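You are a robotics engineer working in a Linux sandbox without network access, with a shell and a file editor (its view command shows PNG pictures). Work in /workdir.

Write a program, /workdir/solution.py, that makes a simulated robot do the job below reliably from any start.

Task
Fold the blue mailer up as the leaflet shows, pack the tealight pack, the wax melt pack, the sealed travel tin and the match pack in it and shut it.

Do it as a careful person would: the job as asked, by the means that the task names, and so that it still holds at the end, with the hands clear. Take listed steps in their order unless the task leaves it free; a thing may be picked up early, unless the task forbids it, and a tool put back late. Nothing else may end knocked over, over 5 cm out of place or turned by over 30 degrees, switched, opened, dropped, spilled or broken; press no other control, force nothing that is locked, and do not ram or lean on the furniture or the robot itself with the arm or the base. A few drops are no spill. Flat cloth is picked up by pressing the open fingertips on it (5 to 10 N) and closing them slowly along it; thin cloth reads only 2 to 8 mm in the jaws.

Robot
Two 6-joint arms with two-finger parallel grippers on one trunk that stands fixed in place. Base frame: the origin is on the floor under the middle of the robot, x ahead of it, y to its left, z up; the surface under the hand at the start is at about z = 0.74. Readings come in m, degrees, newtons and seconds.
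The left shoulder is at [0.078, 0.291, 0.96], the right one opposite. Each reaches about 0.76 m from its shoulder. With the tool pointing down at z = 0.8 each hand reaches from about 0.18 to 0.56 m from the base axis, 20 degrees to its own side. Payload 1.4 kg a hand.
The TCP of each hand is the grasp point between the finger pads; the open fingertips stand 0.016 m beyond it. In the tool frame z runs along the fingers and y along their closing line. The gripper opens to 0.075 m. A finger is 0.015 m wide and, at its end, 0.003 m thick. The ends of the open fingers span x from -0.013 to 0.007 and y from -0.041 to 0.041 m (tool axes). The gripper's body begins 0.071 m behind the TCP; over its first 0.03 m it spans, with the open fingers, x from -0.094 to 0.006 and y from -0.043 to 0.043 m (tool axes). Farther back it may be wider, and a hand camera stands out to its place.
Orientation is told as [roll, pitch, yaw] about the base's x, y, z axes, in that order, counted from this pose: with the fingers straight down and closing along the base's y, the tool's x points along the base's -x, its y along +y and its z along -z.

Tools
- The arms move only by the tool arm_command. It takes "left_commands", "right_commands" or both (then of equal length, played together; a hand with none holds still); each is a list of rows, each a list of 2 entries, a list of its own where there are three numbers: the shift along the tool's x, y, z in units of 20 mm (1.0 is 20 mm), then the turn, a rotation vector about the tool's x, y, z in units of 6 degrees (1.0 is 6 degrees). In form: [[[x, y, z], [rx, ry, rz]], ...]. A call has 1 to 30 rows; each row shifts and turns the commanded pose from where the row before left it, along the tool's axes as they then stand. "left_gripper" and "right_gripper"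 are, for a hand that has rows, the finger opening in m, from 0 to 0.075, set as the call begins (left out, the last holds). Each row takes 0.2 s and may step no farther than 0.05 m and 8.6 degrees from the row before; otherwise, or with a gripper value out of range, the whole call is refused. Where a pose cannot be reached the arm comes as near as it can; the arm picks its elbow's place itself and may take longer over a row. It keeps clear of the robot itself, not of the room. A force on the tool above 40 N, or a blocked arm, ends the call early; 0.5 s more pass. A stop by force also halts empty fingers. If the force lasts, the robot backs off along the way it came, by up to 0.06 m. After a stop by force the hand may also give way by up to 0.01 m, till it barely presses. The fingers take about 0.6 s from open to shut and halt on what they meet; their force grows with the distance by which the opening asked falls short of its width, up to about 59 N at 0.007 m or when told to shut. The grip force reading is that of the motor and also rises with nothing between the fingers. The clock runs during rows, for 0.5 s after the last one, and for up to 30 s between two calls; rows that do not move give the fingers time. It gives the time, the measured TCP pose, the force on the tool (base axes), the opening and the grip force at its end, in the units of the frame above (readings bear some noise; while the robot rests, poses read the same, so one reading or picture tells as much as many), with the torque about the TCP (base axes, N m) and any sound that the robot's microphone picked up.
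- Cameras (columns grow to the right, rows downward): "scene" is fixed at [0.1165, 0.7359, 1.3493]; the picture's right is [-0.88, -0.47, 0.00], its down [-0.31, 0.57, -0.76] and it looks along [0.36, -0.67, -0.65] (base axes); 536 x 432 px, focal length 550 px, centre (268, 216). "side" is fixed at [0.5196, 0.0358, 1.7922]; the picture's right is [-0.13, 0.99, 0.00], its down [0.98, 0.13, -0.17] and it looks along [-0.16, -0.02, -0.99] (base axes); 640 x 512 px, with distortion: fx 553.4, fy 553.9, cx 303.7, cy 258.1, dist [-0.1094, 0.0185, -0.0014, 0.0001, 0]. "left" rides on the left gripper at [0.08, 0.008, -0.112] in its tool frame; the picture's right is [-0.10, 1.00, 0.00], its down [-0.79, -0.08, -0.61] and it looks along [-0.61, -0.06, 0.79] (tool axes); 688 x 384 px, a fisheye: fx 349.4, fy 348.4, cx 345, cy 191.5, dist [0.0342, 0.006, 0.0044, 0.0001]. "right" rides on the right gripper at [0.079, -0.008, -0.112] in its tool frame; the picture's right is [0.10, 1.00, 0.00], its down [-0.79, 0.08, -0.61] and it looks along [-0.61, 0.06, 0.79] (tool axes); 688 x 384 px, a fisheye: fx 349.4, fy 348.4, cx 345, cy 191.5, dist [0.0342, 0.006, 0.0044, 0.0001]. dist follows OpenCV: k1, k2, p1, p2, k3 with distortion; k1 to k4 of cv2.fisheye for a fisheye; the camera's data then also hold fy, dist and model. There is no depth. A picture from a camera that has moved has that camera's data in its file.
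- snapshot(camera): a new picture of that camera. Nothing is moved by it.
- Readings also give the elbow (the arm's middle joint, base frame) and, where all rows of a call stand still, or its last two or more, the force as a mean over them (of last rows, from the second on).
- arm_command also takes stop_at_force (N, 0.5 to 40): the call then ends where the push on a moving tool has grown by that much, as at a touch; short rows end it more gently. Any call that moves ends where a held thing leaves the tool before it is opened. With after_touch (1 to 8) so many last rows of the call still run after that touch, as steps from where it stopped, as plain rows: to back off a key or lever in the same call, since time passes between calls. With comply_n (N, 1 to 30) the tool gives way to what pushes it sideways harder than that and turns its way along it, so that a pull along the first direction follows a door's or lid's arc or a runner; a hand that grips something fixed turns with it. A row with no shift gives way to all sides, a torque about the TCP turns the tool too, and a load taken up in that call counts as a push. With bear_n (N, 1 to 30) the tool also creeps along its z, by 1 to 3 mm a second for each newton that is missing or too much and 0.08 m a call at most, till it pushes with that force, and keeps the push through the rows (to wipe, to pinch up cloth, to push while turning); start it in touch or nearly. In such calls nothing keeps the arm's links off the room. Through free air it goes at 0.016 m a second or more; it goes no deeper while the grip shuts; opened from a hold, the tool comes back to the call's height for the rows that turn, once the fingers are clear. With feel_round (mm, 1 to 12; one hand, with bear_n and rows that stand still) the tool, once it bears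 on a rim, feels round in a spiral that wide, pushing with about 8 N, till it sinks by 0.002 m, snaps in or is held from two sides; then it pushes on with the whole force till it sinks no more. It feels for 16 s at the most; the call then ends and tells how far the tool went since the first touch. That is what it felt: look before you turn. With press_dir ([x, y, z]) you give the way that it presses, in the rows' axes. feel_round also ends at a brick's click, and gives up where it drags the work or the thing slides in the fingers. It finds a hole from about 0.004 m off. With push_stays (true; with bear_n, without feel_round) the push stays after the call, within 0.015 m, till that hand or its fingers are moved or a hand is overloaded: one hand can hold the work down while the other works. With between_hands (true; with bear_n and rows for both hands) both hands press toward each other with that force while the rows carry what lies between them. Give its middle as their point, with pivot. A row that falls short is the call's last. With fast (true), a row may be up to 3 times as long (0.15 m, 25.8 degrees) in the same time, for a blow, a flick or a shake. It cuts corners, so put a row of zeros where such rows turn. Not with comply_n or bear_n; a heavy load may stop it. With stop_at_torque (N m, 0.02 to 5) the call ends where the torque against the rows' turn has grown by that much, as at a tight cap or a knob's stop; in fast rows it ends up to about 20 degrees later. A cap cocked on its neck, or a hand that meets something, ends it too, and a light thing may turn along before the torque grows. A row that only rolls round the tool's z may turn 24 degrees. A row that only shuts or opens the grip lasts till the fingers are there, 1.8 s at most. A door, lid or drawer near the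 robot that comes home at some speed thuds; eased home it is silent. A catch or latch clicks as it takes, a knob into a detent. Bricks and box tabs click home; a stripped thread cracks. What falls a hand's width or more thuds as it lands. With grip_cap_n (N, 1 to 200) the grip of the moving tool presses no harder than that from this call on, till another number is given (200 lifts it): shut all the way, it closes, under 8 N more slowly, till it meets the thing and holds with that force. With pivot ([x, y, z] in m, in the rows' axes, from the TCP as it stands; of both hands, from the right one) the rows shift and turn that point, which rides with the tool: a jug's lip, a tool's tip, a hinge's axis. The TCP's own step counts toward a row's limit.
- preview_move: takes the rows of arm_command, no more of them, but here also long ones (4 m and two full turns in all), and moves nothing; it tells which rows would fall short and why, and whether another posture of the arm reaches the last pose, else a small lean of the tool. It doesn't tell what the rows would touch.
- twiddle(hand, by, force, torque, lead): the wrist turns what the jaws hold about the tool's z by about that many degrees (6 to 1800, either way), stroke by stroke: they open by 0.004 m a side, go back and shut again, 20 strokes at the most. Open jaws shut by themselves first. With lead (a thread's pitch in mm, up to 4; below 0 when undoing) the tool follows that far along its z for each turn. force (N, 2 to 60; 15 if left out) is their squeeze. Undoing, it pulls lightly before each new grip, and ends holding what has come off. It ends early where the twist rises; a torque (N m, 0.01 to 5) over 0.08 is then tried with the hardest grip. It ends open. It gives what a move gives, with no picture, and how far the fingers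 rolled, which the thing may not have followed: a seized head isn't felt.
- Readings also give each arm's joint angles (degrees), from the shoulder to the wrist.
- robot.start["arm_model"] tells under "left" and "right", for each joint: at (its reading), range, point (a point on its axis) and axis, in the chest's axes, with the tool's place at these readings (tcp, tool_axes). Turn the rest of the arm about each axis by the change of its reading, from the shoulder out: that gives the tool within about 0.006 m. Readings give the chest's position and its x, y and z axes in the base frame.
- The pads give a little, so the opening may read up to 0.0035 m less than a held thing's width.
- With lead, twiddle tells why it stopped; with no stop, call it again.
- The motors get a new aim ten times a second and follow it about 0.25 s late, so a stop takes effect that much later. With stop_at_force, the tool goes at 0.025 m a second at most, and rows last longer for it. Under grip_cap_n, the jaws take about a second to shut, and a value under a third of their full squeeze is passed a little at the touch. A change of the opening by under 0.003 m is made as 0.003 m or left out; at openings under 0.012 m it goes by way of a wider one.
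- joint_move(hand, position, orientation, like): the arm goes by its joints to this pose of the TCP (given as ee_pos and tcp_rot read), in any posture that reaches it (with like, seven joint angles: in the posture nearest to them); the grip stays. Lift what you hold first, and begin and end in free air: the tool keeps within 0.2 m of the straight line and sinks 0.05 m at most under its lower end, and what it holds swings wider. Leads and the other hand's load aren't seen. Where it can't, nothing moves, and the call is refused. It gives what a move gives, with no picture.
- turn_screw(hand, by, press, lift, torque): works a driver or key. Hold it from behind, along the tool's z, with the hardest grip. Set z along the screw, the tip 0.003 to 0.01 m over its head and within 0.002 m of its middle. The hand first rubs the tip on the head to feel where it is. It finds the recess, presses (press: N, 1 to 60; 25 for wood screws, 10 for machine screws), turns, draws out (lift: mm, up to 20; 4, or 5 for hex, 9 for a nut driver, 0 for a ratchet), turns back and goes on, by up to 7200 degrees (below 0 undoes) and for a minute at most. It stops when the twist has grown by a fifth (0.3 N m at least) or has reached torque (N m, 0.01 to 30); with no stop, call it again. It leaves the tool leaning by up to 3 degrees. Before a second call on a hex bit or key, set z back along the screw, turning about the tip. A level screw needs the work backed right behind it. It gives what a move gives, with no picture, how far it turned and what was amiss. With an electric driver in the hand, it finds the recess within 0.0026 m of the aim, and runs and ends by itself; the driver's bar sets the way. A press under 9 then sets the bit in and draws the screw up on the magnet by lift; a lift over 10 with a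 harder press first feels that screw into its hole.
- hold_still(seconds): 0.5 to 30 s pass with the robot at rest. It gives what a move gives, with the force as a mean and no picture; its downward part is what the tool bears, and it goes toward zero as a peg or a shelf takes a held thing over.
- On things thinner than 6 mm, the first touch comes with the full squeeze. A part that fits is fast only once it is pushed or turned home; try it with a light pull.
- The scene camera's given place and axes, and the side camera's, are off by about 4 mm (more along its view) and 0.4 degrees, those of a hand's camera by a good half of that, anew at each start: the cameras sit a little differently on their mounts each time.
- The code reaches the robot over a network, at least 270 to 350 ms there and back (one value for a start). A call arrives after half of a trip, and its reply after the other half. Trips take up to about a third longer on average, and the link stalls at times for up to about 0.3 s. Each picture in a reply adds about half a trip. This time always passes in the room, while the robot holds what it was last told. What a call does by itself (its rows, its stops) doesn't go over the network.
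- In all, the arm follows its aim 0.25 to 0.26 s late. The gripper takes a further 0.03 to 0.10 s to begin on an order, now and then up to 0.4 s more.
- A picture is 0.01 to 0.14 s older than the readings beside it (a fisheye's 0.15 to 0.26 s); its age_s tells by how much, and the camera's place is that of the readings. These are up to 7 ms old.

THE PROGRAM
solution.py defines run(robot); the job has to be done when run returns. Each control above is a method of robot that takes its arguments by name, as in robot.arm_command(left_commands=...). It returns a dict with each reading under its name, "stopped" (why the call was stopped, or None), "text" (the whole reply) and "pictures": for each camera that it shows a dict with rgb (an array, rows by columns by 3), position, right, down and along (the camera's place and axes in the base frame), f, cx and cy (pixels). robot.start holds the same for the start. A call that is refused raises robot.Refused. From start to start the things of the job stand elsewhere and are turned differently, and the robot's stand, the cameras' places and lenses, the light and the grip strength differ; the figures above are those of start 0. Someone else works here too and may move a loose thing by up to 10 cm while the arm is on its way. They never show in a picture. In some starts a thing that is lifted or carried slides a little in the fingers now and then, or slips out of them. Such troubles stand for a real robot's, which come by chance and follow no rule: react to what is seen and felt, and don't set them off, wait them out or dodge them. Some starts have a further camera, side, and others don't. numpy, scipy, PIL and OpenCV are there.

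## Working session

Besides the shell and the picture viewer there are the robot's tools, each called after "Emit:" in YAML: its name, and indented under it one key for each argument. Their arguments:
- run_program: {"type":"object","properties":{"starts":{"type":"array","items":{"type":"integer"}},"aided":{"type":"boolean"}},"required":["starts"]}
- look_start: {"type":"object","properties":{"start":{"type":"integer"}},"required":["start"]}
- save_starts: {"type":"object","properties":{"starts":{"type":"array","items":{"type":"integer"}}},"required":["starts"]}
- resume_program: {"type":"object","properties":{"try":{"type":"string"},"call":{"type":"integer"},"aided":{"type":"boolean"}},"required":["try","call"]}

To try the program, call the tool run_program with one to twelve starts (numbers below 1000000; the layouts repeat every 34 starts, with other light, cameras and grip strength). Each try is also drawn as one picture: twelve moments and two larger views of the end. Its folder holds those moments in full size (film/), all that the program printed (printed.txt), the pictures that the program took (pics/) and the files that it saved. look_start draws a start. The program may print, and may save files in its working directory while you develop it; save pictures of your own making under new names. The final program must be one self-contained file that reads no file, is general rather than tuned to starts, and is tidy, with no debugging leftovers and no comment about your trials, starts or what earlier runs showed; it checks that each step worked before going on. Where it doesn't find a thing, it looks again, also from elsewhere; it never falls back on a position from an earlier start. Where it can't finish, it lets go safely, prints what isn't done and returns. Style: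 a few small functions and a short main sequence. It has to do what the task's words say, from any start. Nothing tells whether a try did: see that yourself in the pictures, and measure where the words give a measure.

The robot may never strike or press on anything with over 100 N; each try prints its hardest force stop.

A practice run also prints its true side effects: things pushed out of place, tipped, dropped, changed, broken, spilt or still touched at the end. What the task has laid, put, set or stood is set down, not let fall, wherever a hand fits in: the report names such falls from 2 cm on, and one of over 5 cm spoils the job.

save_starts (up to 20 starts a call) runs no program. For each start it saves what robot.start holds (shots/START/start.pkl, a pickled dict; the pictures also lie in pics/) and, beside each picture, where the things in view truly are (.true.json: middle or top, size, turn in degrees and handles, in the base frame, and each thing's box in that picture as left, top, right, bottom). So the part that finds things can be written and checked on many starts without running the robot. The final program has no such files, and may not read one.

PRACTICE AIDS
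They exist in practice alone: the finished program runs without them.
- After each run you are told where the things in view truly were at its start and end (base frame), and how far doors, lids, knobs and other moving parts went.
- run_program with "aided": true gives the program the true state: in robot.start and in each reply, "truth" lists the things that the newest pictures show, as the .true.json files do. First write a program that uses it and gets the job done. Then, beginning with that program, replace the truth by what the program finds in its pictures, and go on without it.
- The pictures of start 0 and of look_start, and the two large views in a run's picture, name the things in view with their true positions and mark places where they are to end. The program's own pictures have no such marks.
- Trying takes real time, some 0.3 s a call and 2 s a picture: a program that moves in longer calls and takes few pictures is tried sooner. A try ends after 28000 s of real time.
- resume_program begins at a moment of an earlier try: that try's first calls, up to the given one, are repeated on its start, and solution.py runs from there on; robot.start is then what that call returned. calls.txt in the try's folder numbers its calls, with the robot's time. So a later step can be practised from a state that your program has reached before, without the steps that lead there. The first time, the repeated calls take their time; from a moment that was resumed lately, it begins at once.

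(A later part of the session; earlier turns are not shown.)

Emit:
run_program:
  starts: [26,2,9,7,5,1,4,6,8,11,12,13]
  aided: true

```text
start 26: the program ran to its end; ended at 287 s after 163 calls; force stops 0; side effects: none; picture: runs/063_start26/film.png
truly, at the start (base frame, m): blue mailer middle [0.469, -0.128, 0.741], turned -142.0 degrees; tealight pack middle [0.427, 0.141, 0.749], turned -77.0 degrees; blue mailer inside top [0.471, -0.131, 0.743], turned -142.0 degrees; wax melt pack middle [0.62, 0.143, 0.749], turned -128.0 degrees; sealed travel tin middle [0.395, -0.505, 0.75], turned -86.0 degrees; match pack middle [0.541, -0.435, 0.748], turned -177.0 degrees; blue mailer right inner wall middle [0.321, -0.242, 0.741], turned to 0.0 degrees (shut 90.0, open 0.0); blue mailer right back ear middle [0.43, -0.267, 0.741], turned to 0.0 degrees (shut 90.0, open 0.0); blue mailer right wall top middle [0.346, -0.223, 0.741], turned to 0.0 degrees (shut 90.0, open 0.0); blue mailer right outer wall middle [0.372, -0.203, 0.741], turned to -0.0 degrees (shut 90.0, open 0.0); blue mailer right lid wing middle [0.494, -0.33, 0.741], turned to 0.0 degrees (shut 90.0, open 0.0); blue mailer right front ear middle [0.324, -0.13, 0.741], turned to -0.0 degrees (shut 90.0, open 0.0); blue mailer back wall middle [0.523, -0.198, 0.741], turned to -0.0 degrees (shut 90.0, open 0.0); blue mailer lid middle [0.575, -0.266, 0.741], turned to -0.0 degrees (shut 90.0, open 0.0); blue mailer tuck flap middle [0.626, -0.332, 0.741], turned to -0.0 degrees (shut 90.0, open 0.0); blue mailer front wall middle [0.415, -0.059, 0.741], turned to 0.0 degrees (shut 90.0, open 0.0)
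truly, at the end (base frame, m): blue mailer middle [0.31, 0.641, 0.093], turned 111.0 degrees; tealight pack middle [0.362, 0.236, 0.749], turned -1.0 degrees; blue mailer inside top [0.313, 0.642, 0.096], turned 111.0 degrees; wax melt pack middle [0.435, 0.305, 0.749], turned 180.0 degrees; sealed travel tin middle [0.395, -0.505, 0.75], turned -86.0 degrees; match pack middle [0.541, -0.435, 0.748], turned -177.0 degrees; blue votive cup middle [0.44, -0.61, 0.766], turned -90.0 degrees; white votive cup middle [0.54, -0.61, 0.766], turned -90.0 degrees; green votive cup middle [0.44, -0.71, 0.766], turned -90.0 degrees
truly, parts that move: blue mailer right inner wall turns from 90 (shut) to 0 (open) degrees: 0 at the start, -0.6 to 0 on the way, -0.6 at the end; blue mailer right back ear turns from 90 (shut) to 0 (open) degrees: 0 at the start, -76.3 to 0 on the way, -29.8 at the end; blue mailer right wall top turns from 90 (shut) to 0 (open) degrees: 0 at the start, -0.7 to 0 on the way, -0.7 at the end; blue mailer right outer wall turns from 90 (shut) to 0 (open) degrees: -0 at the start, -0 to 1.6 on the way, 1.6 at the end; blue mailer right lid wing turns from 90 (shut) to 0 (open) degrees: 0 at the start, 0 to 0 on the way, 0 at the end; blue mailer right front ear turns from 90 (shut) to 0 (open) degrees: -0 at the start, -0.1 to -0 on the way, -0.1 at the end; blue mailer back wall turns from 90 (shut) to 0 (open) degrees: -0 at the start, -0 to 160.3 on the way, 67.7 at the end; blue mailer lid turns from 90 (shut) to 0 (open) degrees: -0 at the start, -27.9 to 70.1 on the way, 0.4 at the end
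retry at 241 c130: the right hand cannot reach that far
retry at 258 c143: the mailer does not look as it should
retry at 266 c150: the mailer does not look as it should
retry at 275 c157: the mailer does not look as it should
FAILED in raise_front at 285.0 the mailer does not look as it should

start 2: the program ran to its end; ended at 375 s after 223 calls; force stops 0; side effects: none; picture: runs/063_start2/film.png
truly, at the start (base frame, m): blue mailer middle [0.312, -0.066, 0.741], turned -109.0 degrees; tealight pack middle [0.271, 0.24, 0.749], turned -80.0 degrees; blue mailer inside top [0.316, -0.067, 0.743], turned -109.0 degrees; wax melt pack middle [0.51, 0.255, 0.749], turned -25.0 degrees; sealed travel tin middle [0.273, -0.382, 0.75], turned -158.0 degrees; match pack middle [0.598, -0.283, 0.748], turned -77.0 degrees; blue mailer left wall top middle [0.362, 0.08, 0.741], turned to 0.0 degrees (shut 90.0, open 0.0); blue mailer left inner wall middle [0.372, 0.111, 0.741], turned to 0.0 degrees (shut 90.0, open 0.0); blue mailer left outer wall middle [0.351, 0.05, 0.741], turned to -0.0 degrees (shut 90.0, open 0.0); blue mailer left front ear middle [0.267, 0.072, 0.741], turned to -0.0 degrees (shut 90.0, open 0.0); blue mailer left back ear middle [0.431, 0.016, 0.741], turned to 0.0 degrees (shut 90.0, open 0.0); blue mailer front wall middle [0.229, -0.038, 0.741], turned to 0.0 degrees (shut 90.0, open 0.0); blue mailer right outer wall middle [0.272, -0.182, 0.741], turned to -0.0 degrees (shut 90.0, open 0.0); blue mailer right wall top middle [0.262, -0.213, 0.741], turned to 0.0 degrees (shut 90.0, open 0.0); blue mailer right back ear middle [0.357, -0.204, 0.741], turned to 0.0 degrees (shut 90.0, open 0.0); blue mailer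 back wall middle [0.395, -0.095, 0.741], turned to -0.0 degrees (shut 90.0, open 0.0)
truly, at the end (base frame, m): blue mailer middle [0.468, -0.295, 0.742], turned 99.0 degrees; tealight pack middle [0.317, 0.301, 0.749], turned 0.0 degrees; blue mailer inside top [0.464, -0.296, 0.743], turned 99.0 degrees; wax melt pack middle [0.436, 0.303, 0.749], turned 0.0 degrees; sealed travel tin middle [0.264, -0.413, 0.75], turned -152.0 degrees; match pack middle [0.621, -0.317, 0.748], turned -49.0 degrees; blue mailer lid middle [0.43, -0.301, 0.855], turned to 4.6 degrees (shut 90.0, open 0.0); blue mailer tuck flap middle [0.447, -0.298, 0.936], turned to 0.3 degrees (shut 90.0, open 0.0); blue mailer left lid wing middle [0.445, -0.403, 0.856], turned to 0.0 degrees (shut 90.0, open 0.0); blue mailer right lid wing middle [0.415, -0.199, 0.856], turned to 0.0 degrees (shut 90.0, open 0.0); blue mailer back wall middle [0.414, -0.303, 0.77], turned to 97.8 degrees (shut 90.0, open 0.0); blue mailer left back ear middle [0.416, -0.416, 0.771], turned to -32.5 degrees (shut 90.0, open 0.0); blue mailer right back ear middle [0.383, -0.195, 0.771], turned to -32.5 degrees (shut 90.0, open 0.0); blue mailer left outer wall middle [0.486, -0.416, 0.742], turned to -0.0 degrees (shut 90.0, open 0.0); blue mailer right outer wall middle [0.45, -0.174, 0.742], turned to 0.1 degrees (shut 90.0, open 0.0); blue mailer left wall top middle [0.491, -0.448, 0.742], turned to 0.1 degrees (shut 90.0, open 0.0)
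truly, parts that move: blue mailer left wall top turns from 90 (shut) to 0 (open) degrees: 0 at the start, 0 to 0.1 on the way, 0.1 at the end; blue mailer left inner wall turns from 90 (shut) to 0 (open) degrees: 0 at the start, 0 to 0 on the way, -0 at the end; blue mailer left outer wall turns from 90 (shut) to 0 (open) degrees: -0 at the start, -0 to -0 on the way, -0 at the end; blue mailer left front ear turns from 90 (shut) to 0 (open) degrees: -0 at the start, -0 to 0.1 on the way, 0 at the end; blue mailer left back ear turns from 90 (shut) to 0 (open) degrees: 0 at the start, -74.2 to 0 on the way, -32.5 at the end; blue mailer front wall turns from 90 (shut) to 0 (open) degrees: 0 at the start, 0 to 0.3 on the way, 0.3 at the end; blue mailer right outer wall turns from 90 (shut) to 0 (open) degrees: -0 at the start, -0.1 to 0.1 on the way, 0.1 at the end; blue mailer right wall top turns from 90 (shut) to 0 (open) degrees: 0 at the start, 0 to 0.1 on the way, 0 at the end
retry at 230 c125: the finger is not under the front wall
retry at 284 c160: a hand could not get to its place
retry at 322 c185: the left hand cannot reach that far
retry at 363 c214: the left hand cannot reach that far
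FAILED in raise_front at 373.1 the left hand cannot reach that far

start 9: the program ran to its end; ended at 750 s after 406 calls; force stops 3, the hardest at 41 N; side effects: none; picture: runs/063_start9/film.png
truly, at the start (base frame, m): blue mailer middle [0.388, -0.082, 0.741], turned -102.0 degrees; tealight pack middle [0.548, 0.188, 0.749], turned -55.0 degrees; blue mailer inside top [0.392, -0.083, 0.743], turned -102.0 degrees; wax melt pack middle [0.518, 0.333, 0.749], turned -175.0 degrees; sealed travel tin middle [0.693, -0.228, 0.75], turned 172.0 degrees; match pack middle [0.526, -0.31, 0.748], turned 34.0 degrees; blue mailer right outer wall middle [0.361, -0.201, 0.741], turned to -0.0 degrees (shut 90.0, open 0.0); blue mailer right wall top middle [0.354, -0.233, 0.741], turned to 0.0 degrees (shut 90.0, open 0.0); blue mailer right inner wall middle [0.347, -0.264, 0.741], turned to 0.0 degrees (shut 90.0, open 0.0); blue mailer right back ear middle [0.447, -0.214, 0.741], turned to 0.0 degrees (shut 90.0, open 0.0); blue mailer left front ear middle [0.328, 0.05, 0.741], turned to -0.0 degrees (shut 90.0, open 0.0); blue mailer right front ear middle [0.278, -0.176, 0.741], turned to -0.0 degrees (shut 90.0, open 0.0); blue mailer left inner wall middle [0.428, 0.101, 0.741], turned to 0.0 degrees (shut 90.0, open 0.0); blue mailer left wall top middle [0.421, 0.07, 0.741], turned to 0.0 degrees (shut 90.0, open 0.0); blue mailer left outer wall middle [0.414, 0.038, 0.741], turned to -0.0 degrees (shut 90.0, open 0.0); blue mailer back wall middle [0.474, -0.101, 0.741], turned to -0.0 degrees (shut 90.0, open 0.0)
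truly, at the end (base frame, m): blue mailer middle [0.433, -0.01, 0.741], turned -96.0 degrees; tealight pack middle [0.402, 0.333, 0.749], turned -1.0 degrees; blue mailer inside top [0.437, -0.011, 0.743], turned -96.0 degrees; wax melt pack middle [0.518, 0.333, 0.749], turned -175.0 degrees; sealed travel tin middle [0.693, -0.228, 0.75], turned 172.0 degrees; match pack middle [0.526, -0.31, 0.748], turned 34.0 degrees; blue votive cup middle [0.39, -0.51, 0.766], turned -90.0 degrees; blue mailer right wall top middle [0.423, -0.1, 0.8], turned to 80.3 degrees (shut 90.0, open 0.0); blue mailer left wall top middle [0.448, 0.127, 0.783], turned to 39.6 degrees (shut 90.0, open 0.0); blue mailer right lid wing middle [0.494, -0.121, 0.857], turned to 0.8 degrees (shut 90.0, open 0.0); blue mailer left inner wall middle [0.446, 0.104, 0.801], turned to 66.7 degrees (shut 90.0, open 0.0); blue mailer right outer wall middle [0.423, -0.103, 0.771], turned to 89.5 degrees (shut 90.0, open 0.0); blue mailer right inner wall middle [0.423, -0.096, 0.772], turned to 98.9 degrees (shut 90.0, open 0.0); blue mailer left front ear middle [0.41, 0.081, 0.769], turned to 93.8 degrees (shut 90.0, open 0.0); white votive cup middle [0.49, -0.51, 0.766], turned -90.0 degrees; blue mailer left outer wall middle [0.446, 0.105, 0.76], turned to 40.4 degrees (shut 90.0, open 0.0)
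truly, parts that move: blue mailer right outer wall turns from 90 (shut) to 0 (open) degrees: -0 at the start, -0 to 90 on the way, 89.5 at the end; blue mailer right wall top turns from 90 (shut) to 0 (open) degrees: 0 at the start, 0 to 98.4 on the way, 80.3 at the end; blue mailer right inner wall turns from 90 (shut) to 0 (open) degrees: 0 at the start, 0 to 110.1 on the way, 98.9 at the end; blue mailer right back ear turns from 90 (shut) to 0 (open) degrees: 0 at the start, -73 to 0.1 on the way, -66.8 at the end; blue mailer left front ear turns from 90 (shut) to 0 (open) degrees: -0 at the start, -16.8 to 166.1 on the way, 93.8 at the end; blue mailer right front ear turns from 90 (shut) to 0 (open) degrees: -0 at the start, -16.8 to 166.1 on the way, 89.5 at the end; blue mailer left inner wall turns from 90 (shut) to 0 (open) degrees: 0 at the start, 0 to 112.5 on the way, 66.7 at the end; blue mailer left wall top turns from 90 (shut) to 0 (open) degrees: 0 at the start, 0 to 75.1 on the way, 39.6 at the end
retry at 569 c298: a side wall does not click home
retry at 623 c330: stopped in row 11 (left hand): the force on the tool passed its limit 
retry at 677 c362: stopped in row 12 (left hand): the force on the tool passed its limit 
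retry at 731 c394: stopped in row 13 (left hand): the force on the tool passed its limit 
FAILED in fold_sides at 748.0 stopped in row 13 (left hand): the force on the tool passed its limit at 41 N (the reading

start 7: the program ran to its end; ended at 274 s after 173 calls; force stops 0; side effects: none; picture: runs/063_start7/film.png
truly, at the start (base frame, m): blue mailer middle [0.429, 0.11, 0.741], turned -119.0 degrees; tealight pack middle [0.348, 0.393, 0.749], turned -66.0 degrees; blue mailer inside top [0.433, 0.108, 0.743], turned -119.0 degrees; wax melt pack middle [0.631, 0.334, 0.749], turned -49.0 degrees; sealed travel tin middle [0.519, -0.223, 0.75], turned 86.0 degrees; match pack middle [0.7, -0.176, 0.748], turned -47.0 degrees; blue mailer left front ear middle [0.409, 0.254, 0.741], turned to -0.0 degrees (shut 90.0, open 0.0); blue mailer front wall middle [0.352, 0.153, 0.741], turned to 0.0 degrees (shut 90.0, open 0.0); blue mailer left outer wall middle [0.488, 0.218, 0.741], turned to -0.0 degrees (shut 90.0, open 0.0); blue mailer left wall top middle [0.503, 0.246, 0.741], turned to 0.0 degrees (shut 90.0, open 0.0); blue mailer left inner wall middle [0.519, 0.274, 0.741], turned to 0.0 degrees (shut 90.0, open 0.0); blue mailer left back ear middle [0.561, 0.171, 0.741], turned to 0.0 degrees (shut 90.0, open 0.0); blue mailer right front ear middle [0.297, 0.05, 0.741], turned to -0.0 degrees (shut 90.0, open 0.0); blue votive cup middle [0.44, -0.46, 0.766], turned -90.0 degrees; blue mailer back wall middle [0.506, 0.068, 0.741], turned to -0.0 degrees (shut 90.0, open 0.0); blue mailer right outer wall middle [0.37, 0.003, 0.741], turned to -0.0 degrees (shut 90.0, open 0.0)
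truly, at the end (base frame, m): blue mailer middle [0.425, 0.201, 0.742], turned -170.0 degrees; tealight pack middle [0.348, 0.393, 0.749], turned -66.0 degrees; blue mailer inside top [0.425, 0.197, 0.743], turned -170.0 degrees; wax melt pack middle [0.632, 0.335, 0.749], turned -49.0 degrees; sealed travel tin middle [0.439, -0.307, 0.75], turned 59.0 degrees; match pack middle [0.7, -0.176, 0.748], turned -47.0 degrees; blue mailer right front ear middle [0.296, 0.266, 0.742], turned to 0.0 degrees (shut 90.0, open 0.0); blue mailer right lid wing middle [0.332, 0.132, 0.858], turned to 0.0 degrees (shut 90.0, open 0.0); blue mailer tuck flap middle [0.432, 0.157, 0.939], turned to 1.4 degrees (shut 90.0, open 0.0); blue mailer front wall middle [0.41, 0.287, 0.742], turned to -0.0 degrees (shut 90.0, open 0.0); blue mailer right outer wall middle [0.304, 0.18, 0.742], turned to 0.0 degrees (shut 90.0, open 0.0); blue mailer right wall top middle [0.272, 0.174, 0.741], turned to -0.7 degrees (shut 90.0, open 0.0); blue mailer lid middle [0.434, 0.15, 0.857], turned to 1.3 degrees (shut 90.0, open 0.0); blue mailer right inner wall middle [0.241, 0.169, 0.741], turned to -0.5 degrees (shut 90.0, open 0.0); blue votive cup middle [0.44, -0.46, 0.766], turned -90.0 degrees; blue mailer right back ear middle [0.328, 0.11, 0.77], turned to -36.8 degrees (shut 90.0, open 0.0)
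truly, parts that move: blue mailer left front ear turns from 90 (shut) to 0 (open) degrees: -0 at the start, -0 to 1.3 on the way, 1.1 at the end; blue mailer front wall turns from 90 (shut) to 0 (open) degrees: 0 at the start, 0 to 0.2 on the way, -0 at the end; blue mailer left outer wall turns from 90 (shut) to 0 (open) degrees: -0 at the start, -0 to 2.5 on the way, 0 at the end; blue mailer left wall top turns from 90 (shut) to 0 (open) degrees: 0 at the start, 0 to 0.7 on the way, 0.7 at the end; blue mailer left inner wall turns from 90 (shut) to 0 (open) degrees: 0 at the start, 0 to 0 on the way, 0 at the end; blue mailer left back ear turns from 90 (shut) to 0 (open) degrees: 0 at the start, -68.7 to 0 on the way, -36.9 at the end; blue mailer right front ear turns from 90 (shut) to 0 (open) degrees: -0 at the start, -0 to -0 on the way, 0 at the end; blue mailer back wall turns from 90 (shut) to 0 (open) degrees: -0 at the start, -0 to 158 on the way, 93.1 at the end
retry at 212 c116: the right hand cannot reach that far
retry at 240 c137: the right hand cannot reach that far
retry at 255 c152: the right hand cannot reach that far
retry at 270 c167: the right hand cannot reach that far
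FAILED in raise_front at 272.7 the right hand cannot reach that far

start 5: the program ran to its end; ended at 267 s after 169 calls; force stops 0; side effects: none; picture: runs/063_start5/film.png
truly, at the start (base frame, m): blue mailer middle [0.448, 0.083, 0.741], turned -98.0 degrees; tealight pack middle [0.516, 0.393, 0.749], turned -166.0 degrees; blue mailer inside top [0.452, 0.082, 0.743], turned -98.0 degrees; wax melt pack middle [0.364, 0.372, 0.749], turned -122.0 degrees; sealed travel tin middle [0.518, -0.334, 0.75], turned -115.0 degrees; match pack middle [0.423, -0.184, 0.748], turned 142.0 degrees; blue mailer left front ear middle [0.378, 0.21, 0.741], turned to -0.0 degrees (shut 90.0, open 0.0); blue mailer front wall middle [0.361, 0.095, 0.741], turned to 0.0 degrees (shut 90.0, open 0.0); blue mailer left outer wall middle [0.465, 0.204, 0.741], turned to -0.0 degrees (shut 90.0, open 0.0); blue mailer left wall top middle [0.469, 0.236, 0.741], turned to 0.0 degrees (shut 90.0, open 0.0); blue mailer left inner wall middle [0.473, 0.268, 0.741], turned to 0.0 degrees (shut 90.0, open 0.0); blue votive cup middle [0.44, -0.46, 0.766], turned -90.0 degrees; blue mailer left back ear middle [0.55, 0.186, 0.741], turned to 0.0 degrees (shut 90.0, open 0.0); blue mailer right front ear middle [0.347, -0.02, 0.741], turned to -0.0 degrees (shut 90.0, open 0.0); green votive cup middle [0.44, -0.56, 0.766], turned -90.0 degrees; blue mailer back wall middle [0.536, 0.071, 0.741], turned to -0.0 degrees (shut 90.0, open 0.0)
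truly, at the end (base frame, m): blue mailer middle [0.425, 0.199, 0.741], turned -175.0 degrees; tealight pack middle [0.516, 0.393, 0.749], turned -166.0 degrees; blue mailer inside top [0.426, 0.195, 0.743], turned -175.0 degrees; wax melt pack middle [0.364, 0.372, 0.749], turned -122.0 degrees; sealed travel tin middle [0.518, -0.334, 0.75], turned -115.0 degrees; match pack middle [0.409, -0.333, 0.748], turned 180.0 degrees; blue mailer right front ear middle [0.302, 0.275, 0.742], turned to -0.1 degrees (shut 90.0, open 0.0); blue mailer right lid wing middle [0.328, 0.128, 0.858], turned to 0.0 degrees (shut 90.0, open 0.0); blue mailer front wall middle [0.417, 0.287, 0.742], turned to 1.1 degrees (shut 90.0, open 0.0); blue mailer right outer wall middle [0.303, 0.188, 0.742], turned to 0.2 degrees (shut 90.0, open 0.0); blue mailer right wall top middle [0.271, 0.185, 0.742], turned to -0.6 degrees (shut 90.0, open 0.0); blue mailer right inner wall middle [0.24, 0.182, 0.741], turned to -0.5 degrees (shut 90.0, open 0.0); blue mailer tuck flap middle [0.431, 0.135, 0.94], turned to 1.4 degrees (shut 90.0, open 0.0); blue mailer lid middle [0.431, 0.137, 0.857], turned to -1.3 degrees (shut 90.0, open 0.0); blue votive cup middle [0.44, -0.46, 0.766], turned -90.0 degrees; blue mailer right back ear middle [0.322, 0.114, 0.769], turned to -37.3 degrees (shut 90.0, open 0.0)
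truly, parts that move: blue mailer left front ear turns from 90 (shut) to 0 (open) degrees: -0 at the start, -0 to 1.3 on the way, 0.9 at the end; blue mailer front wall turns from 90 (shut) to 0 (open) degrees: 0 at the start, 0 to 1.3 on the way, 1.1 at the end; blue mailer left outer wall turns from 90 (shut) to 0 (open) degrees: -0 at the start, -0 to 2.6 on the way, 0.3 at the end; blue mailer left wall top turns from 90 (shut) to 0 (open) degrees: 0 at the start, 0 to 0.7 on the way, 0.7 at the end; blue mailer left inner wall turns from 90 (shut) to 0 (open) degrees: 0 at the start, 0 to 0 on the way, 0 at the end; blue mailer left back ear turns from 90 (shut) to 0 (open) degrees: 0 at the start, -68.9 to 0 on the way, -37.2 at the end; blue mailer right front ear turns from 90 (shut) to 0 (open) degrees: -0 at the start, -0.1 to -0 on the way, -0.1 at the end; blue mailer back wall turns from 90 (shut) to 0 (open) degrees: -0 at the start, -0 to 158.1 on the way, 89.1 at the end
retry at 212 c118: the right hand cannot reach that far
retry at 238 c137: the right hand cannot reach that far
retry at 251 c150: the right hand cannot reach that far
retry at 263 c163: the right hand cannot reach that far
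FAILED in raise_front at 265.6 the right hand cannot reach that far

start 1: the program ran to its end; ended at 318 s after 205 calls; force stops 0; side effects: none; picture: runs/063_start1/film.png
truly, at the start (base frame, m): blue mailer middle [0.404, 0.16, 0.741], turned 165.0 degrees; tealight pack middle [0.368, 0.424, 0.749], turned -6.0 degrees; blue mailer inside top [0.403, 0.156, 0.743], turned 165.0 degrees; wax melt pack middle [0.461, 0.346, 0.749], turned -92.0 degrees; sealed travel tin middle [0.395, -0.284, 0.75], turned 174.0 degrees; match pack middle [0.491, -0.186, 0.748], turned -36.0 degrees; blue mailer right front ear middle [0.315, 0.274, 0.741], turned to -0.0 degrees (shut 90.0, open 0.0); blue mailer front wall middle [0.427, 0.245, 0.741], turned to 0.0 degrees (shut 90.0, open 0.0); blue mailer right outer wall middle [0.286, 0.192, 0.741], turned to -0.0 degrees (shut 90.0, open 0.0); blue mailer right lid wing middle [0.258, 0.018, 0.741], turned to 0.0 degrees (shut 90.0, open 0.0); blue mailer right wall top middle [0.255, 0.201, 0.741], turned to 0.0 degrees (shut 90.0, open 0.0); blue mailer lid middle [0.358, -0.008, 0.741], turned to -0.0 degrees (shut 90.0, open 0.0); blue mailer tuck flap middle [0.337, -0.088, 0.741], turned to -0.0 degrees (shut 90.0, open 0.0); blue mailer right inner wall middle [0.224, 0.209, 0.741], turned to 0.0 degrees (shut 90.0, open 0.0); blue mailer left front ear middle [0.539, 0.213, 0.741], turned to -0.0 degrees (shut 90.0, open 0.0); blue mailer right back ear middle [0.27, 0.107, 0.741], turned to 0.0 degrees (shut 90.0, open 0.0)
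truly, at the end (base frame, m): blue mailer middle [0.415, 0.237, 0.752], turned -162.0 degrees; tealight pack middle [0.368, 0.424, 0.749], turned -6.0 degrees; blue mailer inside top [0.416, 0.233, 0.753], turned -162.0 degrees; wax melt pack middle [0.492, 0.36, 0.749], turned -29.0 degrees; sealed travel tin middle [0.424, -0.307, 0.75], turned 103.0 degrees; match pack middle [0.327, -0.306, 0.748], turned -1.0 degrees; blue mailer right front ear middle [0.278, 0.283, 0.764], turned to 0.1 degrees (shut 90.0, open 0.0); blue mailer front wall middle [0.388, 0.319, 0.764], turned to 0.3 degrees (shut 90.0, open 0.0); blue mailer right outer wall middle [0.298, 0.199, 0.752], turned to 0.2 degrees (shut 90.0, open 0.0); blue votive cup middle [0.34, -0.46, 0.766], turned -90.0 degrees; blue mailer right lid wing middle [0.342, 0.125, 0.857], turned to 0.0 degrees (shut 90.0, open 0.0); blue mailer right wall top middle [0.267, 0.19, 0.752], turned to 1.1 degrees (shut 90.0, open 0.0); blue mailer right inner wall middle [0.237, 0.18, 0.753], turned to 0.5 degrees (shut 90.0, open 0.0); blue mailer lid middle [0.44, 0.157, 0.856], turned to -3.4 degrees (shut 90.0, open 0.0); blue mailer tuck flap middle [0.446, 0.137, 0.936], turned to 1.2 degrees (shut 90.0, open 0.0); blue mailer right back ear middle [0.334, 0.127, 0.767], turned to -40.1 degrees (shut 90.0, open 0.0)
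truly, parts that move: blue mailer right front ear turns from 90 (shut) to 0 (open) degrees: -0 at the start, -0 to 0.2 on the way, 0.1 at the end; blue mailer front wall turns from 90 (shut) to 0 (open) degrees: 0 at the start, 0 to 0.3 on the way, 0.3 at the end; blue mailer right outer wall turns from 90 (shut) to 0 (open) degrees: -0 at the start, -0 to 0.2 on the way, 0.2 at the end; blue mailer right lid wing turns from 90 (shut) to 0 (open) degrees: 0 at the start, 0 to 0 on the way, 0 at the end; blue mailer right wall top turns from 90 (shut) to 0 (open) degrees: 0 at the start, 0 to 1.1 on the way, 1.1 at the end; blue mailer lid turns from 90 (shut) to 0 (open) degrees: -0 at the start, -27.2 to 44.3 on the way, -3.4 at the end; blue mailer tuck flap turns from 90 (shut) to 0 (open) degrees: -0 at the start, -0 to 6.4 on the way, 1.2 at the end; blue mailer right inner wall turns from 90 (shut) to 0 (open) degrees: 0 at the start, 0 to 0.5 on the way, 0.5 at the end
retry at 222 c124: the right hand cannot reach that far
retry at 255 c150: the wax melt pack is nowhere to be seen
retry at 280 c173: the wax melt pack is nowhere to be seen
retry at 304 c196: the wax melt pack is nowhere to be seen
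FAILED in raise_front at 316.1 the wax melt pack is nowhere to be seen

start 4: the program ran to its end; ended at 321 s after 197 calls; force stops 0; side effects: none; picture: runs/063_start4/film.png
truly, at the start (base frame, m): blue mailer middle [0.426, 0.05, 0.741], turned -88.0 degrees; tealight pack middle [0.369, 0.321, 0.749], turned 16.0 degrees; blue mailer inside top [0.43, 0.05, 0.743], turned -88.0 degrees; wax melt pack middle [0.477, 0.34, 0.749], turned -47.0 degrees; sealed travel tin middle [0.514, -0.243, 0.75], turned -172.0 degrees; match pack middle [0.483, -0.314, 0.748], turned -15.0 degrees; blue mailer right front ear middle [0.343, -0.069, 0.741], turned to -0.0 degrees (shut 90.0, open 0.0); blue mailer left front ear middle [0.335, 0.163, 0.741], turned to -0.0 degrees (shut 90.0, open 0.0); blue mailer right inner wall middle [0.433, -0.137, 0.741], turned to 0.0 degrees (shut 90.0, open 0.0); blue mailer right wall top middle [0.432, -0.105, 0.741], turned to 0.0 degrees (shut 90.0, open 0.0); blue mailer right outer wall middle [0.43, -0.072, 0.741], turned to -0.0 degrees (shut 90.0, open 0.0); blue mailer front wall middle [0.338, 0.047, 0.741], turned to 0.0 degrees (shut 90.0, open 0.0); blue mailer left outer wall middle [0.421, 0.172, 0.741], turned to -0.0 degrees (shut 90.0, open 0.0); blue mailer left wall top middle [0.42, 0.205, 0.741], turned to 0.0 degrees (shut 90.0, open 0.0); blue mailer left inner wall middle [0.419, 0.237, 0.741], turned to 0.0 degrees (shut 90.0, open 0.0); blue mailer right back ear middle [0.517, -0.063, 0.741], turned to 0.0 degrees (shut 90.0, open 0.0)
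truly, at the end (base frame, m): blue mailer middle [0.416, -0.299, 0.761], turned -31.0 degrees; tealight pack middle [0.369, 0.321, 0.749], turned 16.0 degrees; blue mailer inside top [0.418, -0.296, 0.763], turned -31.0 degrees; wax melt pack middle [0.477, 0.34, 0.749], turned -47.0 degrees; sealed travel tin middle [0.42, -0.25, 0.75], turned 161.0 degrees; match pack middle [0.484, -0.313, 0.748], turned -16.0 degrees; blue mailer left front ear middle [0.272, -0.313, 0.763], turned to 0.2 degrees (shut 90.0, open 0.0); blue mailer left outer wall middle [0.311, -0.235, 0.765], turned to -0.5 degrees (shut 90.0, open 0.0); blue mailer front wall middle [0.37, -0.374, 0.759], turned to 1.2 degrees (shut 90.0, open 0.0); blue mailer left lid wing middle [0.379, -0.168, 0.878], turned to 0.0 degrees (shut 90.0, open 0.0); blue mailer left wall top middle [0.284, -0.219, 0.766], turned to -0.0 degrees (shut 90.0, open 0.0); blue mailer left inner wall middle [0.257, -0.202, 0.767], turned to -0.0 degrees (shut 90.0, open 0.0); blue mailer lid middle [0.467, -0.222, 0.873], turned to -9.5 degrees (shut 90.0, open 0.0); blue mailer left back ear middle [0.364, -0.173, 0.791], turned to -37.4 degrees (shut 90.0, open 0.0); blue mailer back wall middle [0.451, -0.244, 0.792], turned to 75.8 degrees (shut 90.0, open 0.0); blue mailer tuck flap middle [0.486, -0.197, 0.95], turned to 0.4 degrees (shut 90.0, open 0.0)
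truly, parts that move: blue mailer right front ear turns from 90 (shut) to 0 (open) degrees: -0 at the start, -0 to 1.4 on the way, 1.3 at the end; blue mailer left front ear turns from 90 (shut) to 0 (open) degrees: -0 at the start, -0 to 0.2 on the way, 0.2 at the end; blue mailer right inner wall turns from 90 (shut) to 0 (open) degrees: 0 at the start, 0 to 1.1 on the way, 1.1 at the end; blue mailer right wall top turns from 90 (shut) to 0 (open) degrees: 0 at the start, 0 to 1 on the way, 1 at the end; blue mailer right outer wall turns from 90 (shut) to 0 (open) degrees: -0 at the start, -0.1 to 2.5 on the way, -0.1 at the end; blue mailer front wall turns from 90 (shut) to 0 (open) degrees: 0 at the start, 0 to 5.2 on the way, 1.2 at the end; blue mailer left outer wall turns from 90 (shut) to 0 (open) degrees: -0 at the start, -0.5 to -0 on the way, -0.5 at the end; blue mailer left wall top turns from 90 (shut) to 0 (open) degrees: 0 at the start, 0 to 0 on the way, -0 at the end
retry at 216 c116: the left hand cannot reach that far
retry at 250 c142: the sealed travel tin is nowhere to be seen
retry at 278 c165: the sealed travel tin is nowhere to be seen
retry at 307 c188: the sealed travel tin is nowhere to be seen
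FAILED in raise_front at 319.4 the sealed travel tin is nowhere to be seen

start 6: the program ran to its end; ended at 552 s after 356 calls; force stops 0; side effects: none; picture: runs/063_start6/film.png
truly, at the start (base frame, m): blue mailer middle [0.387, 0.045, 0.741], turned 32.0 degrees; tealight pack middle [0.316, 0.408, 0.749], turned -76.0 degrees; blue mailer inside top [0.385, 0.049, 0.743], turned 32.0 degrees; wax melt pack middle [0.457, 0.42, 0.749], turned 178.0 degrees; sealed travel tin middle [0.224, -0.147, 0.75], turned 100.0 degrees; match pack middle [0.429, -0.24, 0.748], turned -46.0 degrees; blue mailer lid middle [0.295, 0.194, 0.741], turned to -0.0 degrees (shut 90.0, open 0.0); blue mailer tuck flap middle [0.252, 0.264, 0.741], turned to -0.0 degrees (shut 90.0, open 0.0); blue mailer left wall top middle [0.256, -0.036, 0.741], turned to 0.0 degrees (shut 90.0, open 0.0); blue mailer right lid wing middle [0.382, 0.249, 0.741], turned to 0.0 degrees (shut 90.0, open 0.0); blue mailer left inner wall middle [0.229, -0.053, 0.741], turned to 0.0 degrees (shut 90.0, open 0.0); blue mailer left outer wall middle [0.283, -0.019, 0.741], turned to -0.0 degrees (shut 90.0, open 0.0); blue mailer left front ear middle [0.334, -0.089, 0.741], turned to -0.0 degrees (shut 90.0, open 0.0); blue mailer left back ear middle [0.243, 0.058, 0.741], turned to 0.0 degrees (shut 90.0, open 0.0); blue mailer back wall middle [0.341, 0.12, 0.741], turned to -0.0 degrees (shut 90.0, open 0.0); blue mailer right back ear middle [0.44, 0.18, 0.741], turned to 0.0 degrees (shut 90.0, open 0.0)
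truly, at the end (base frame, m): blue mailer middle [0.396, -0.242, 0.753], turned -6.0 degrees; tealight pack middle [0.316, 0.408, 0.749], turned -76.0 degrees; blue mailer inside top [0.397, -0.238, 0.754], turned -6.0 degrees; wax melt pack middle [0.457, 0.42, 0.749], turned 178.0 degrees; blue mailer left front ear middle [0.273, -0.315, 0.77], turned to -0.1 degrees (shut 90.0, open 0.0); blue votive cup middle [0.29, -0.41, 0.766], turned -90.0 degrees; blue mailer front wall middle [0.388, -0.327, 0.77], turned to -0.5 degrees (shut 90.0, open 0.0); blue mailer left lid wing middle [0.302, -0.147, 0.856], turned to 0.0 degrees (shut 90.0, open 0.0); blue mailer left outer wall middle [0.274, -0.23, 0.753], turned to -0.4 degrees (shut 90.0, open 0.0); blue mailer left wall top middle [0.242, -0.227, 0.753], turned to -0.0 degrees (shut 90.0, open 0.0); blue mailer left inner wall middle [0.211, -0.224, 0.753], turned to -0.0 degrees (shut 90.0, open 0.0); blue mailer lid middle [0.405, -0.157, 0.854], turned to 1.4 degrees (shut 90.0, open 0.0); white votive cup middle [0.41, -0.4, 0.766], turned -100.0 degrees; blue mailer tuck flap middle [0.407, -0.14, 0.935], turned to 1.4 degrees (shut 90.0, open 0.0); blue mailer left back ear middle [0.29, -0.156, 0.766], turned to -24.1 degrees (shut 90.0, open 0.0); green votive cup middle [0.29, -0.51, 0.766], turned -90.0 degrees
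truly, parts that move: blue mailer lid turns from 90 (shut) to 0 (open) degrees: -0 at the start, -15.4 to 28.2 on the way, 1.4 at the end; blue mailer tuck flap turns from 90 (shut) to 0 (open) degrees: -0 at the start, -0 to 6 on the way, 1.4 at the end; blue mailer left wall top turns from 90 (shut) to 0 (open) degrees: 0 at the start, 0 to 0 on the way, -0 at the end; blue mailer right lid wing turns from 90 (shut) to 0 (open) degrees: 0 at the start, 0 to 0 on the way, 0 at the end; blue mailer left inner wall turns from 90 (shut) to 0 (open) degrees: 0 at the start, 0 to 0 on the way, -0 at the end; blue mailer left outer wall turns from 90 (shut) to 0 (open) degrees: -0 at the start, -0.7 to -0 on the way, -0.4 at the end; blue mailer left front ear turns from 90 (shut) to 0 (open) degrees: -0 at the start, -0.1 to -0 on the way, -0.1 at the end; blue mailer left back ear turns from 90 (shut) to 0 (open) degrees: 0 at the start, -49.6 to 0 on the way, -24.1 at the end
retry at 248 c169: the match pack does not come into view under the hand
retry at 426 c260: the left hand cannot reach that far
retry at 460 c288: the sealed travel tin is nowhere to be seen
retry at 495 c316: the sealed travel tin is nowhere to be seen
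retry at 531 c344: the sealed travel tin is nowhere to be seen
FAILED in raise_front at 550.4 the sealed travel tin is nowhere to be seen

start 8: the program ran to its end; ended at 312 s after 197 calls; force stops 0; side effects: none; picture: runs/063_start8/film.png
truly, at the start (base frame, m): blue mailer middle [0.379, 0.016, 0.741], turned 151.0 degrees; tealight pack middle [0.56, 0.225, 0.749], turned 84.0 degrees; blue mailer inside top [0.377, 0.013, 0.743], turned 151.0 degrees; wax melt pack middle [0.478, 0.338, 0.749], turned 137.0 degrees; sealed travel tin middle [0.572, -0.278, 0.75], turned 31.0 degrees; match pack middle [0.321, -0.416, 0.748], turned 123.0 degrees; blue mailer right front ear middle [0.32, 0.149, 0.741], turned to -0.0 degrees (shut 90.0, open 0.0); blue mailer left lid wing middle [0.382, -0.187, 0.741], turned to 0.0 degrees (shut 90.0, open 0.0); blue mailer right outer wall middle [0.272, 0.077, 0.741], turned to -0.0 degrees (shut 90.0, open 0.0); blue mailer right wall top middle [0.244, 0.092, 0.741], turned to -0.0 degrees (shut 90.0, open 0.0); blue mailer lid middle [0.293, -0.136, 0.741], turned to -0.0 degrees (shut 90.0, open 0.0); blue mailer right inner wall middle [0.216, 0.108, 0.741], turned to -0.0 degrees (shut 90.0, open 0.0); blue mailer left back ear middle [0.437, -0.116, 0.741], turned to 0.0 degrees (shut 90.0, open 0.0); blue mailer tuck flap middle [0.252, -0.208, 0.741], turned to -0.0 degrees (shut 90.0, open 0.0); blue mailer back wall middle [0.335, -0.06, 0.741], turned to -0.0 degrees (shut 90.0, open 0.0); blue mailer front wall middle [0.422, 0.093, 0.741], turned to 0.0 degrees (shut 90.0, open 0.0)
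truly, at the end (base frame, m): blue mailer middle [0.382, 0.313, 0.761], turned -147.0 degrees; blue mailer inside top [0.384, 0.309, 0.762], turned -147.0 degrees; wax melt pack middle [0.477, 0.339, 0.749], turned 138.0 degrees; sealed travel tin middle [0.572, -0.278, 0.75], turned 31.0 degrees; match pack middle [0.321, -0.416, 0.748], turned 123.0 degrees; blue mailer right front ear middle [0.237, 0.322, 0.763], turned to 0.1 degrees (shut 90.0, open 0.0); blue mailer front wall middle [0.334, 0.386, 0.771], turned to -0.1 degrees (shut 90.0, open 0.0); blue mailer right lid wing middle [0.343, 0.17, 0.856], turned to 0.0 degrees (shut 90.0, open 0.0); blue mailer lid middle [0.43, 0.226, 0.862], turned to -8.1 degrees (shut 90.0, open 0.0); blue mailer right outer wall middle [0.279, 0.247, 0.753], turned to -0.0 degrees (shut 90.0, open 0.0); blue mailer right wall top middle [0.252, 0.229, 0.75], turned to 0.4 degrees (shut 90.0, open 0.0); blue mailer tuck flap middle [0.444, 0.195, 0.938], turned to 0.3 degrees (shut 90.0, open 0.0); blue mailer back wall middle [0.417, 0.256, 0.783], turned to 80.2 degrees (shut 90.0, open 0.0); blue mailer right inner wall middle [0.226, 0.212, 0.749], turned to 0.3 degrees (shut 90.0, open 0.0); blue mailer right back ear middle [0.332, 0.184, 0.769], turned to -36.9 degrees (shut 90.0, open 0.0); blue mailer left front ear middle [0.432, 0.448, 0.779], turned to 0.9 degrees (shut 90.0, open 0.0)
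truly, parts that move: blue mailer right front ear turns from 90 (shut) to 0 (open) degrees: -0 at the start, -1.4 to 0.2 on the way, 0.1 at the end; blue mailer left lid wing turns from 90 (shut) to 0 (open) degrees: 0 at the start, 0 to 0.3 on the way, 0.2 at the end; blue mailer right outer wall turns from 90 (shut) to 0 (open) degrees: -0 at the start, -1.7 to 0.3 on the way, -0 at the end; blue mailer right wall top turns from 90 (shut) to 0 (open) degrees: -0 at the start, -0 to 0.4 on the way, 0.4 at the end; blue mailer lid turns from 90 (shut) to 0 (open) degrees: -0 at the start, -24.9 to 26.9 on the way, -8.1 at the end; blue mailer right inner wall turns from 90 (shut) to 0 (open) degrees: -0 at the start, -0 to 0.3 on the way, 0.3 at the end; blue mailer left back ear turns from 90 (shut) to 0 (open) degrees: 0 at the start, -71.4 to 0.2 on the way, -35.4 at the end; blue mailer tuck flap turns from 90 (shut) to 0 (open) degrees: -0 at the start, -0 to 6.3 on the way, 0.3 at the end
retry at 212 c116: the right hand cannot reach that far
retry at 244 c142: the tealight pack is nowhere to be seen
retry at 271 c165: the tealight pack is nowhere to be seen
retry at 298 c188: the tealight pack is nowhere to be seen
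FAILED in raise_front at 309.8 the tealight pack is nowhere to be seen

start 11: the program ran to its end; ended at 290 s after 191 calls; force stops 0; side effects: none; picture: runs/063_start11/film.png
truly, at the start (base frame, m): blue mailer middle [0.422, -0.116, 0.741], turned -1.0 degrees; tealight pack middle [0.351, 0.283, 0.749], turned 172.0 degrees; blue mailer inside top [0.422, -0.112, 0.743], turned -1.0 degrees; wax melt pack middle [0.283, 0.164, 0.749], turned -119.0 degrees; sealed travel tin middle [0.34, -0.34, 0.75], turned 129.0 degrees; match pack middle [0.246, -0.329, 0.748], turned 150.0 degrees; blue mailer left lid wing middle [0.321, 0.06, 0.741], turned to 0.0 degrees (shut 90.0, open 0.0); blue mailer left back ear middle [0.307, -0.028, 0.741], turned to 0.0 degrees (shut 90.0, open 0.0); blue mailer left front ear middle [0.305, -0.202, 0.741], turned to -0.0 degrees (shut 90.0, open 0.0); blue mailer front wall middle [0.421, -0.204, 0.741], turned to 0.0 degrees (shut 90.0, open 0.0); blue mailer left outer wall middle [0.3, -0.115, 0.741], turned to -0.0 degrees (shut 90.0, open 0.0); blue mailer left wall top middle [0.267, -0.115, 0.741], turned to 0.0 degrees (shut 90.0, open 0.0); blue mailer lid middle [0.424, 0.058, 0.741], turned to -0.0 degrees (shut 90.0, open 0.0); blue mailer left inner wall middle [0.236, -0.114, 0.741], turned to 0.0 degrees (shut 90.0, open 0.0); blue mailer back wall middle [0.423, -0.028, 0.741], turned to -0.0 degrees (shut 90.0, open 0.0); blue mailer tuck flap middle [0.425, 0.141, 0.741], turned to -0.0 degrees (shut 90.0, open 0.0)
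truly, at the end (base frame, m): blue mailer middle [0.427, -0.197, 0.741], turned -3.0 degrees; tealight pack middle [0.438, 0.302, 0.749], turned -180.0 degrees; blue mailer inside top [0.427, -0.193, 0.743], turned -3.0 degrees; wax melt pack middle [0.322, 0.303, 0.749], turned 0.0 degrees; sealed travel tin middle [0.341, -0.34, 0.75], turned 129.0 degrees; match pack middle [0.246, -0.329, 0.748], turned 150.0 degrees; blue mailer left front ear middle [0.307, -0.278, 0.742], turned to 0.2 degrees (shut 90.0, open 0.0); blue mailer left lid wing middle [0.327, -0.127, 0.858], turned to 0.0 degrees (shut 90.0, open 0.0); blue mailer left outer wall middle [0.305, -0.191, 0.742], turned to 0.4 degrees (shut 90.0, open 0.0); blue mailer left wall top middle [0.273, -0.189, 0.742], turned to -0.4 degrees (shut 90.0, open 0.0); blue mailer front wall middle [0.423, -0.285, 0.742], turned to 1.0 degrees (shut 90.0, open 0.0); blue mailer left inner wall middle [0.241, -0.188, 0.742], turned to -0.4 degrees (shut 90.0, open 0.0); blue mailer tuck flap middle [0.431, -0.13, 0.939], turned to 1.4 degrees (shut 90.0, open 0.0); blue mailer lid middle [0.431, -0.133, 0.857], turned to 1.6 degrees (shut 90.0, open 0.0); blue mailer left back ear middle [0.318, -0.119, 0.768], turned to -27.8 degrees (shut 90.0, open 0.0); blue mailer back wall middle [0.43, -0.137, 0.771], turned to 86.2 degrees (shut 90.0, open 0.0)
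truly, parts that move: blue mailer left lid wing turns from 90 (shut) to 0 (open) degrees: 0 at the start, 0 to 0 on the way, 0 at the end; blue mailer left back ear turns from 90 (shut) to 0 (open) degrees: 0 at the start, -56.1 to 0.1 on the way, -27.8 at the end; blue mailer left front ear turns from 90 (shut) to 0 (open) degrees: -0 at the start, -0.2 to 0.2 on the way, 0.2 at the end; blue mailer front wall turns from 90 (shut) to 0 (open) degrees: 0 at the start, 0 to 1.2 on the way, 1 at the end; blue mailer left outer wall turns from 90 (shut) to 0 (open) degrees: -0 at the start, -0 to 0.4 on the way, 0.4 at the end; blue mailer left wall top turns from 90 (shut) to 0 (open) degrees: 0 at the start, -0.5 to 0.1 on the way, -0.4 at the end; blue mailer lid turns from 90 (shut) to 0 (open) degrees: -0 at the start, -19.4 to 29.7 on the way, 1.6 at the end; blue mailer left inner wall turns from 90 (shut) to 0 (open) degrees: 0 at the start, -0.4 to 0 on the way, -0.4 at the end
retry at 213 c116: the left hand cannot reach that far
retry at 248 c143: the left hand cannot reach that far
retry at 267 c164: the left hand cannot reach that far
retry at 286 c185: the left hand cannot reach that far
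FAILED in raise_front at 288.9 the left hand cannot reach that far

start 12: the program ran to its end; ended at 307 s after 194 calls; force stops 0; side effects: none; picture: runs/063_start12/film.png
truly, at the start (base frame, m): blue mailer middle [0.402, -0.084, 0.741], turned -104.0 degrees; tealight pack middle [0.554, 0.3, 0.749], turned -154.0 degrees; blue mailer inside top [0.406, -0.085, 0.743], turned -104.0 degrees; wax melt pack middle [0.563, 0.183, 0.749], turned 58.0 degrees; sealed travel tin middle [0.53, -0.317, 0.75], turned 14.0 degrees; match pack middle [0.537, -0.404, 0.748], turned -26.0 degrees; blue mailer right outer wall middle [0.373, -0.204, 0.741], turned to -0.0 degrees (shut 90.0, open 0.0); blue mailer right wall top middle [0.366, -0.235, 0.741], turned to 0.0 degrees (shut 90.0, open 0.0); blue mailer right front ear middle [0.291, -0.177, 0.741], turned to -0.0 degrees (shut 90.0, open 0.0); blue mailer left front ear middle [0.345, 0.049, 0.741], turned to -0.0 degrees (shut 90.0, open 0.0); blue mailer right inner wall middle [0.358, -0.266, 0.741], turned to 0.0 degrees (shut 90.0, open 0.0); blue mailer right back ear middle [0.459, -0.218, 0.741], turned to 0.0 degrees (shut 90.0, open 0.0); blue mailer left wall top middle [0.439, 0.066, 0.741], turned to 0.0 degrees (shut 90.0, open 0.0); blue mailer left inner wall middle [0.446, 0.097, 0.741], turned to 0.0 degrees (shut 90.0, open 0.0); blue mailer left outer wall middle [0.431, 0.035, 0.741], turned to -0.0 degrees (shut 90.0, open 0.0); blue mailer front wall middle [0.317, -0.064, 0.741], turned to 0.0 degrees (shut 90.0, open 0.0)
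truly, at the end (base frame, m): blue mailer middle [0.418, 0.236, 0.755], turned -165.0 degrees; blue mailer inside top [0.419, 0.232, 0.756], turned -165.0 degrees; sealed travel tin middle [0.53, -0.317, 0.75], turned 14.0 degrees; match pack middle [0.537, -0.404, 0.748], turned -26.0 degrees; blue mailer right front ear middle [0.283, 0.289, 0.758], turned to -0.0 degrees (shut 90.0, open 0.0); blue mailer front wall middle [0.395, 0.32, 0.764], turned to 0.1 degrees (shut 90.0, open 0.0); blue mailer right lid wing middle [0.332, 0.134, 0.859], turned to 0.0 degrees (shut 90.0, open 0.0); blue mailer right outer wall middle [0.299, 0.204, 0.749], turned to 0.5 degrees (shut 90.0, open 0.0); blue mailer right wall top middle [0.268, 0.196, 0.747], turned to 1.1 degrees (shut 90.0, open 0.0); blue mailer right inner wall middle [0.238, 0.187, 0.747], turned to 1.2 degrees (shut 90.0, open 0.0); blue mailer lid middle [0.432, 0.161, 0.863], turned to -2.9 degrees (shut 90.0, open 0.0); blue mailer tuck flap middle [0.431, 0.146, 0.944], turned to 1.3 degrees (shut 90.0, open 0.0); blue mailer right back ear middle [0.33, 0.132, 0.769], turned to -37.3 degrees (shut 90.0, open 0.0); blue mailer back wall middle [0.433, 0.175, 0.778], turned to 88.6 degrees (shut 90.0, open 0.0); blue mailer left front ear middle [0.507, 0.349, 0.77], turned to 0.9 degrees (shut 90.0, open 0.0); blue mailer left lid wing middle [0.532, 0.187, 0.869], turned to 0.0 degrees (shut 90.0, open 0.0)
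truly, parts that move: blue mailer right outer wall turns from 90 (shut) to 0 (open) degrees: -0 at the start, -0 to 0.5 on the way, 0.5 at the end; blue mailer right wall top turns from 90 (shut) to 0 (open) degrees: 0 at the start, 0 to 1.1 on the way, 1.1 at the end; blue mailer right front ear turns from 90 (shut) to 0 (open) degrees: -0 at the start, -0 to -0 on the way, -0 at the end; blue mailer left front ear turns from 90 (shut) to 0 (open) degrees: -0 at the start, -0 to 1.3 on the way, 0.9 at the end; blue mailer right inner wall turns from 90 (shut) to 0 (open) degrees: 0 at the start, 0 to 1.2 on the way, 1.2 at the end; blue mailer right back ear turns from 90 (shut) to 0 (open) degrees: 0 at the start, -70.7 to 0.1 on the way, -37.3 at the end; blue mailer left wall top turns from 90 (shut) to 0 (open) degrees: 0 at the start, 0 to 0.9 on the way, 0.9 at the end; blue mailer left inner wall turns from 90 (shut) to 0 (open) degrees: 0 at the start, 0 to 0.9 on the way, 0.9 at the end
retry at 184 c101: the right hand cannot reach that far
retry at 220 c128: the tealight pack is nowhere to be seen
retry at 253 c155: the tealight pack is nowhere to be seen
retry at 287 c182: the tealight pack is nowhere to be seen
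FAILED in raise_front at 305.4 the tealight pack is nowhere to be seen

start 13: the program ran to its end; ended at 457 s after 283 calls; force stops 0; side effects: sampler box flap is still touched; picture: runs/063_start13/film.png
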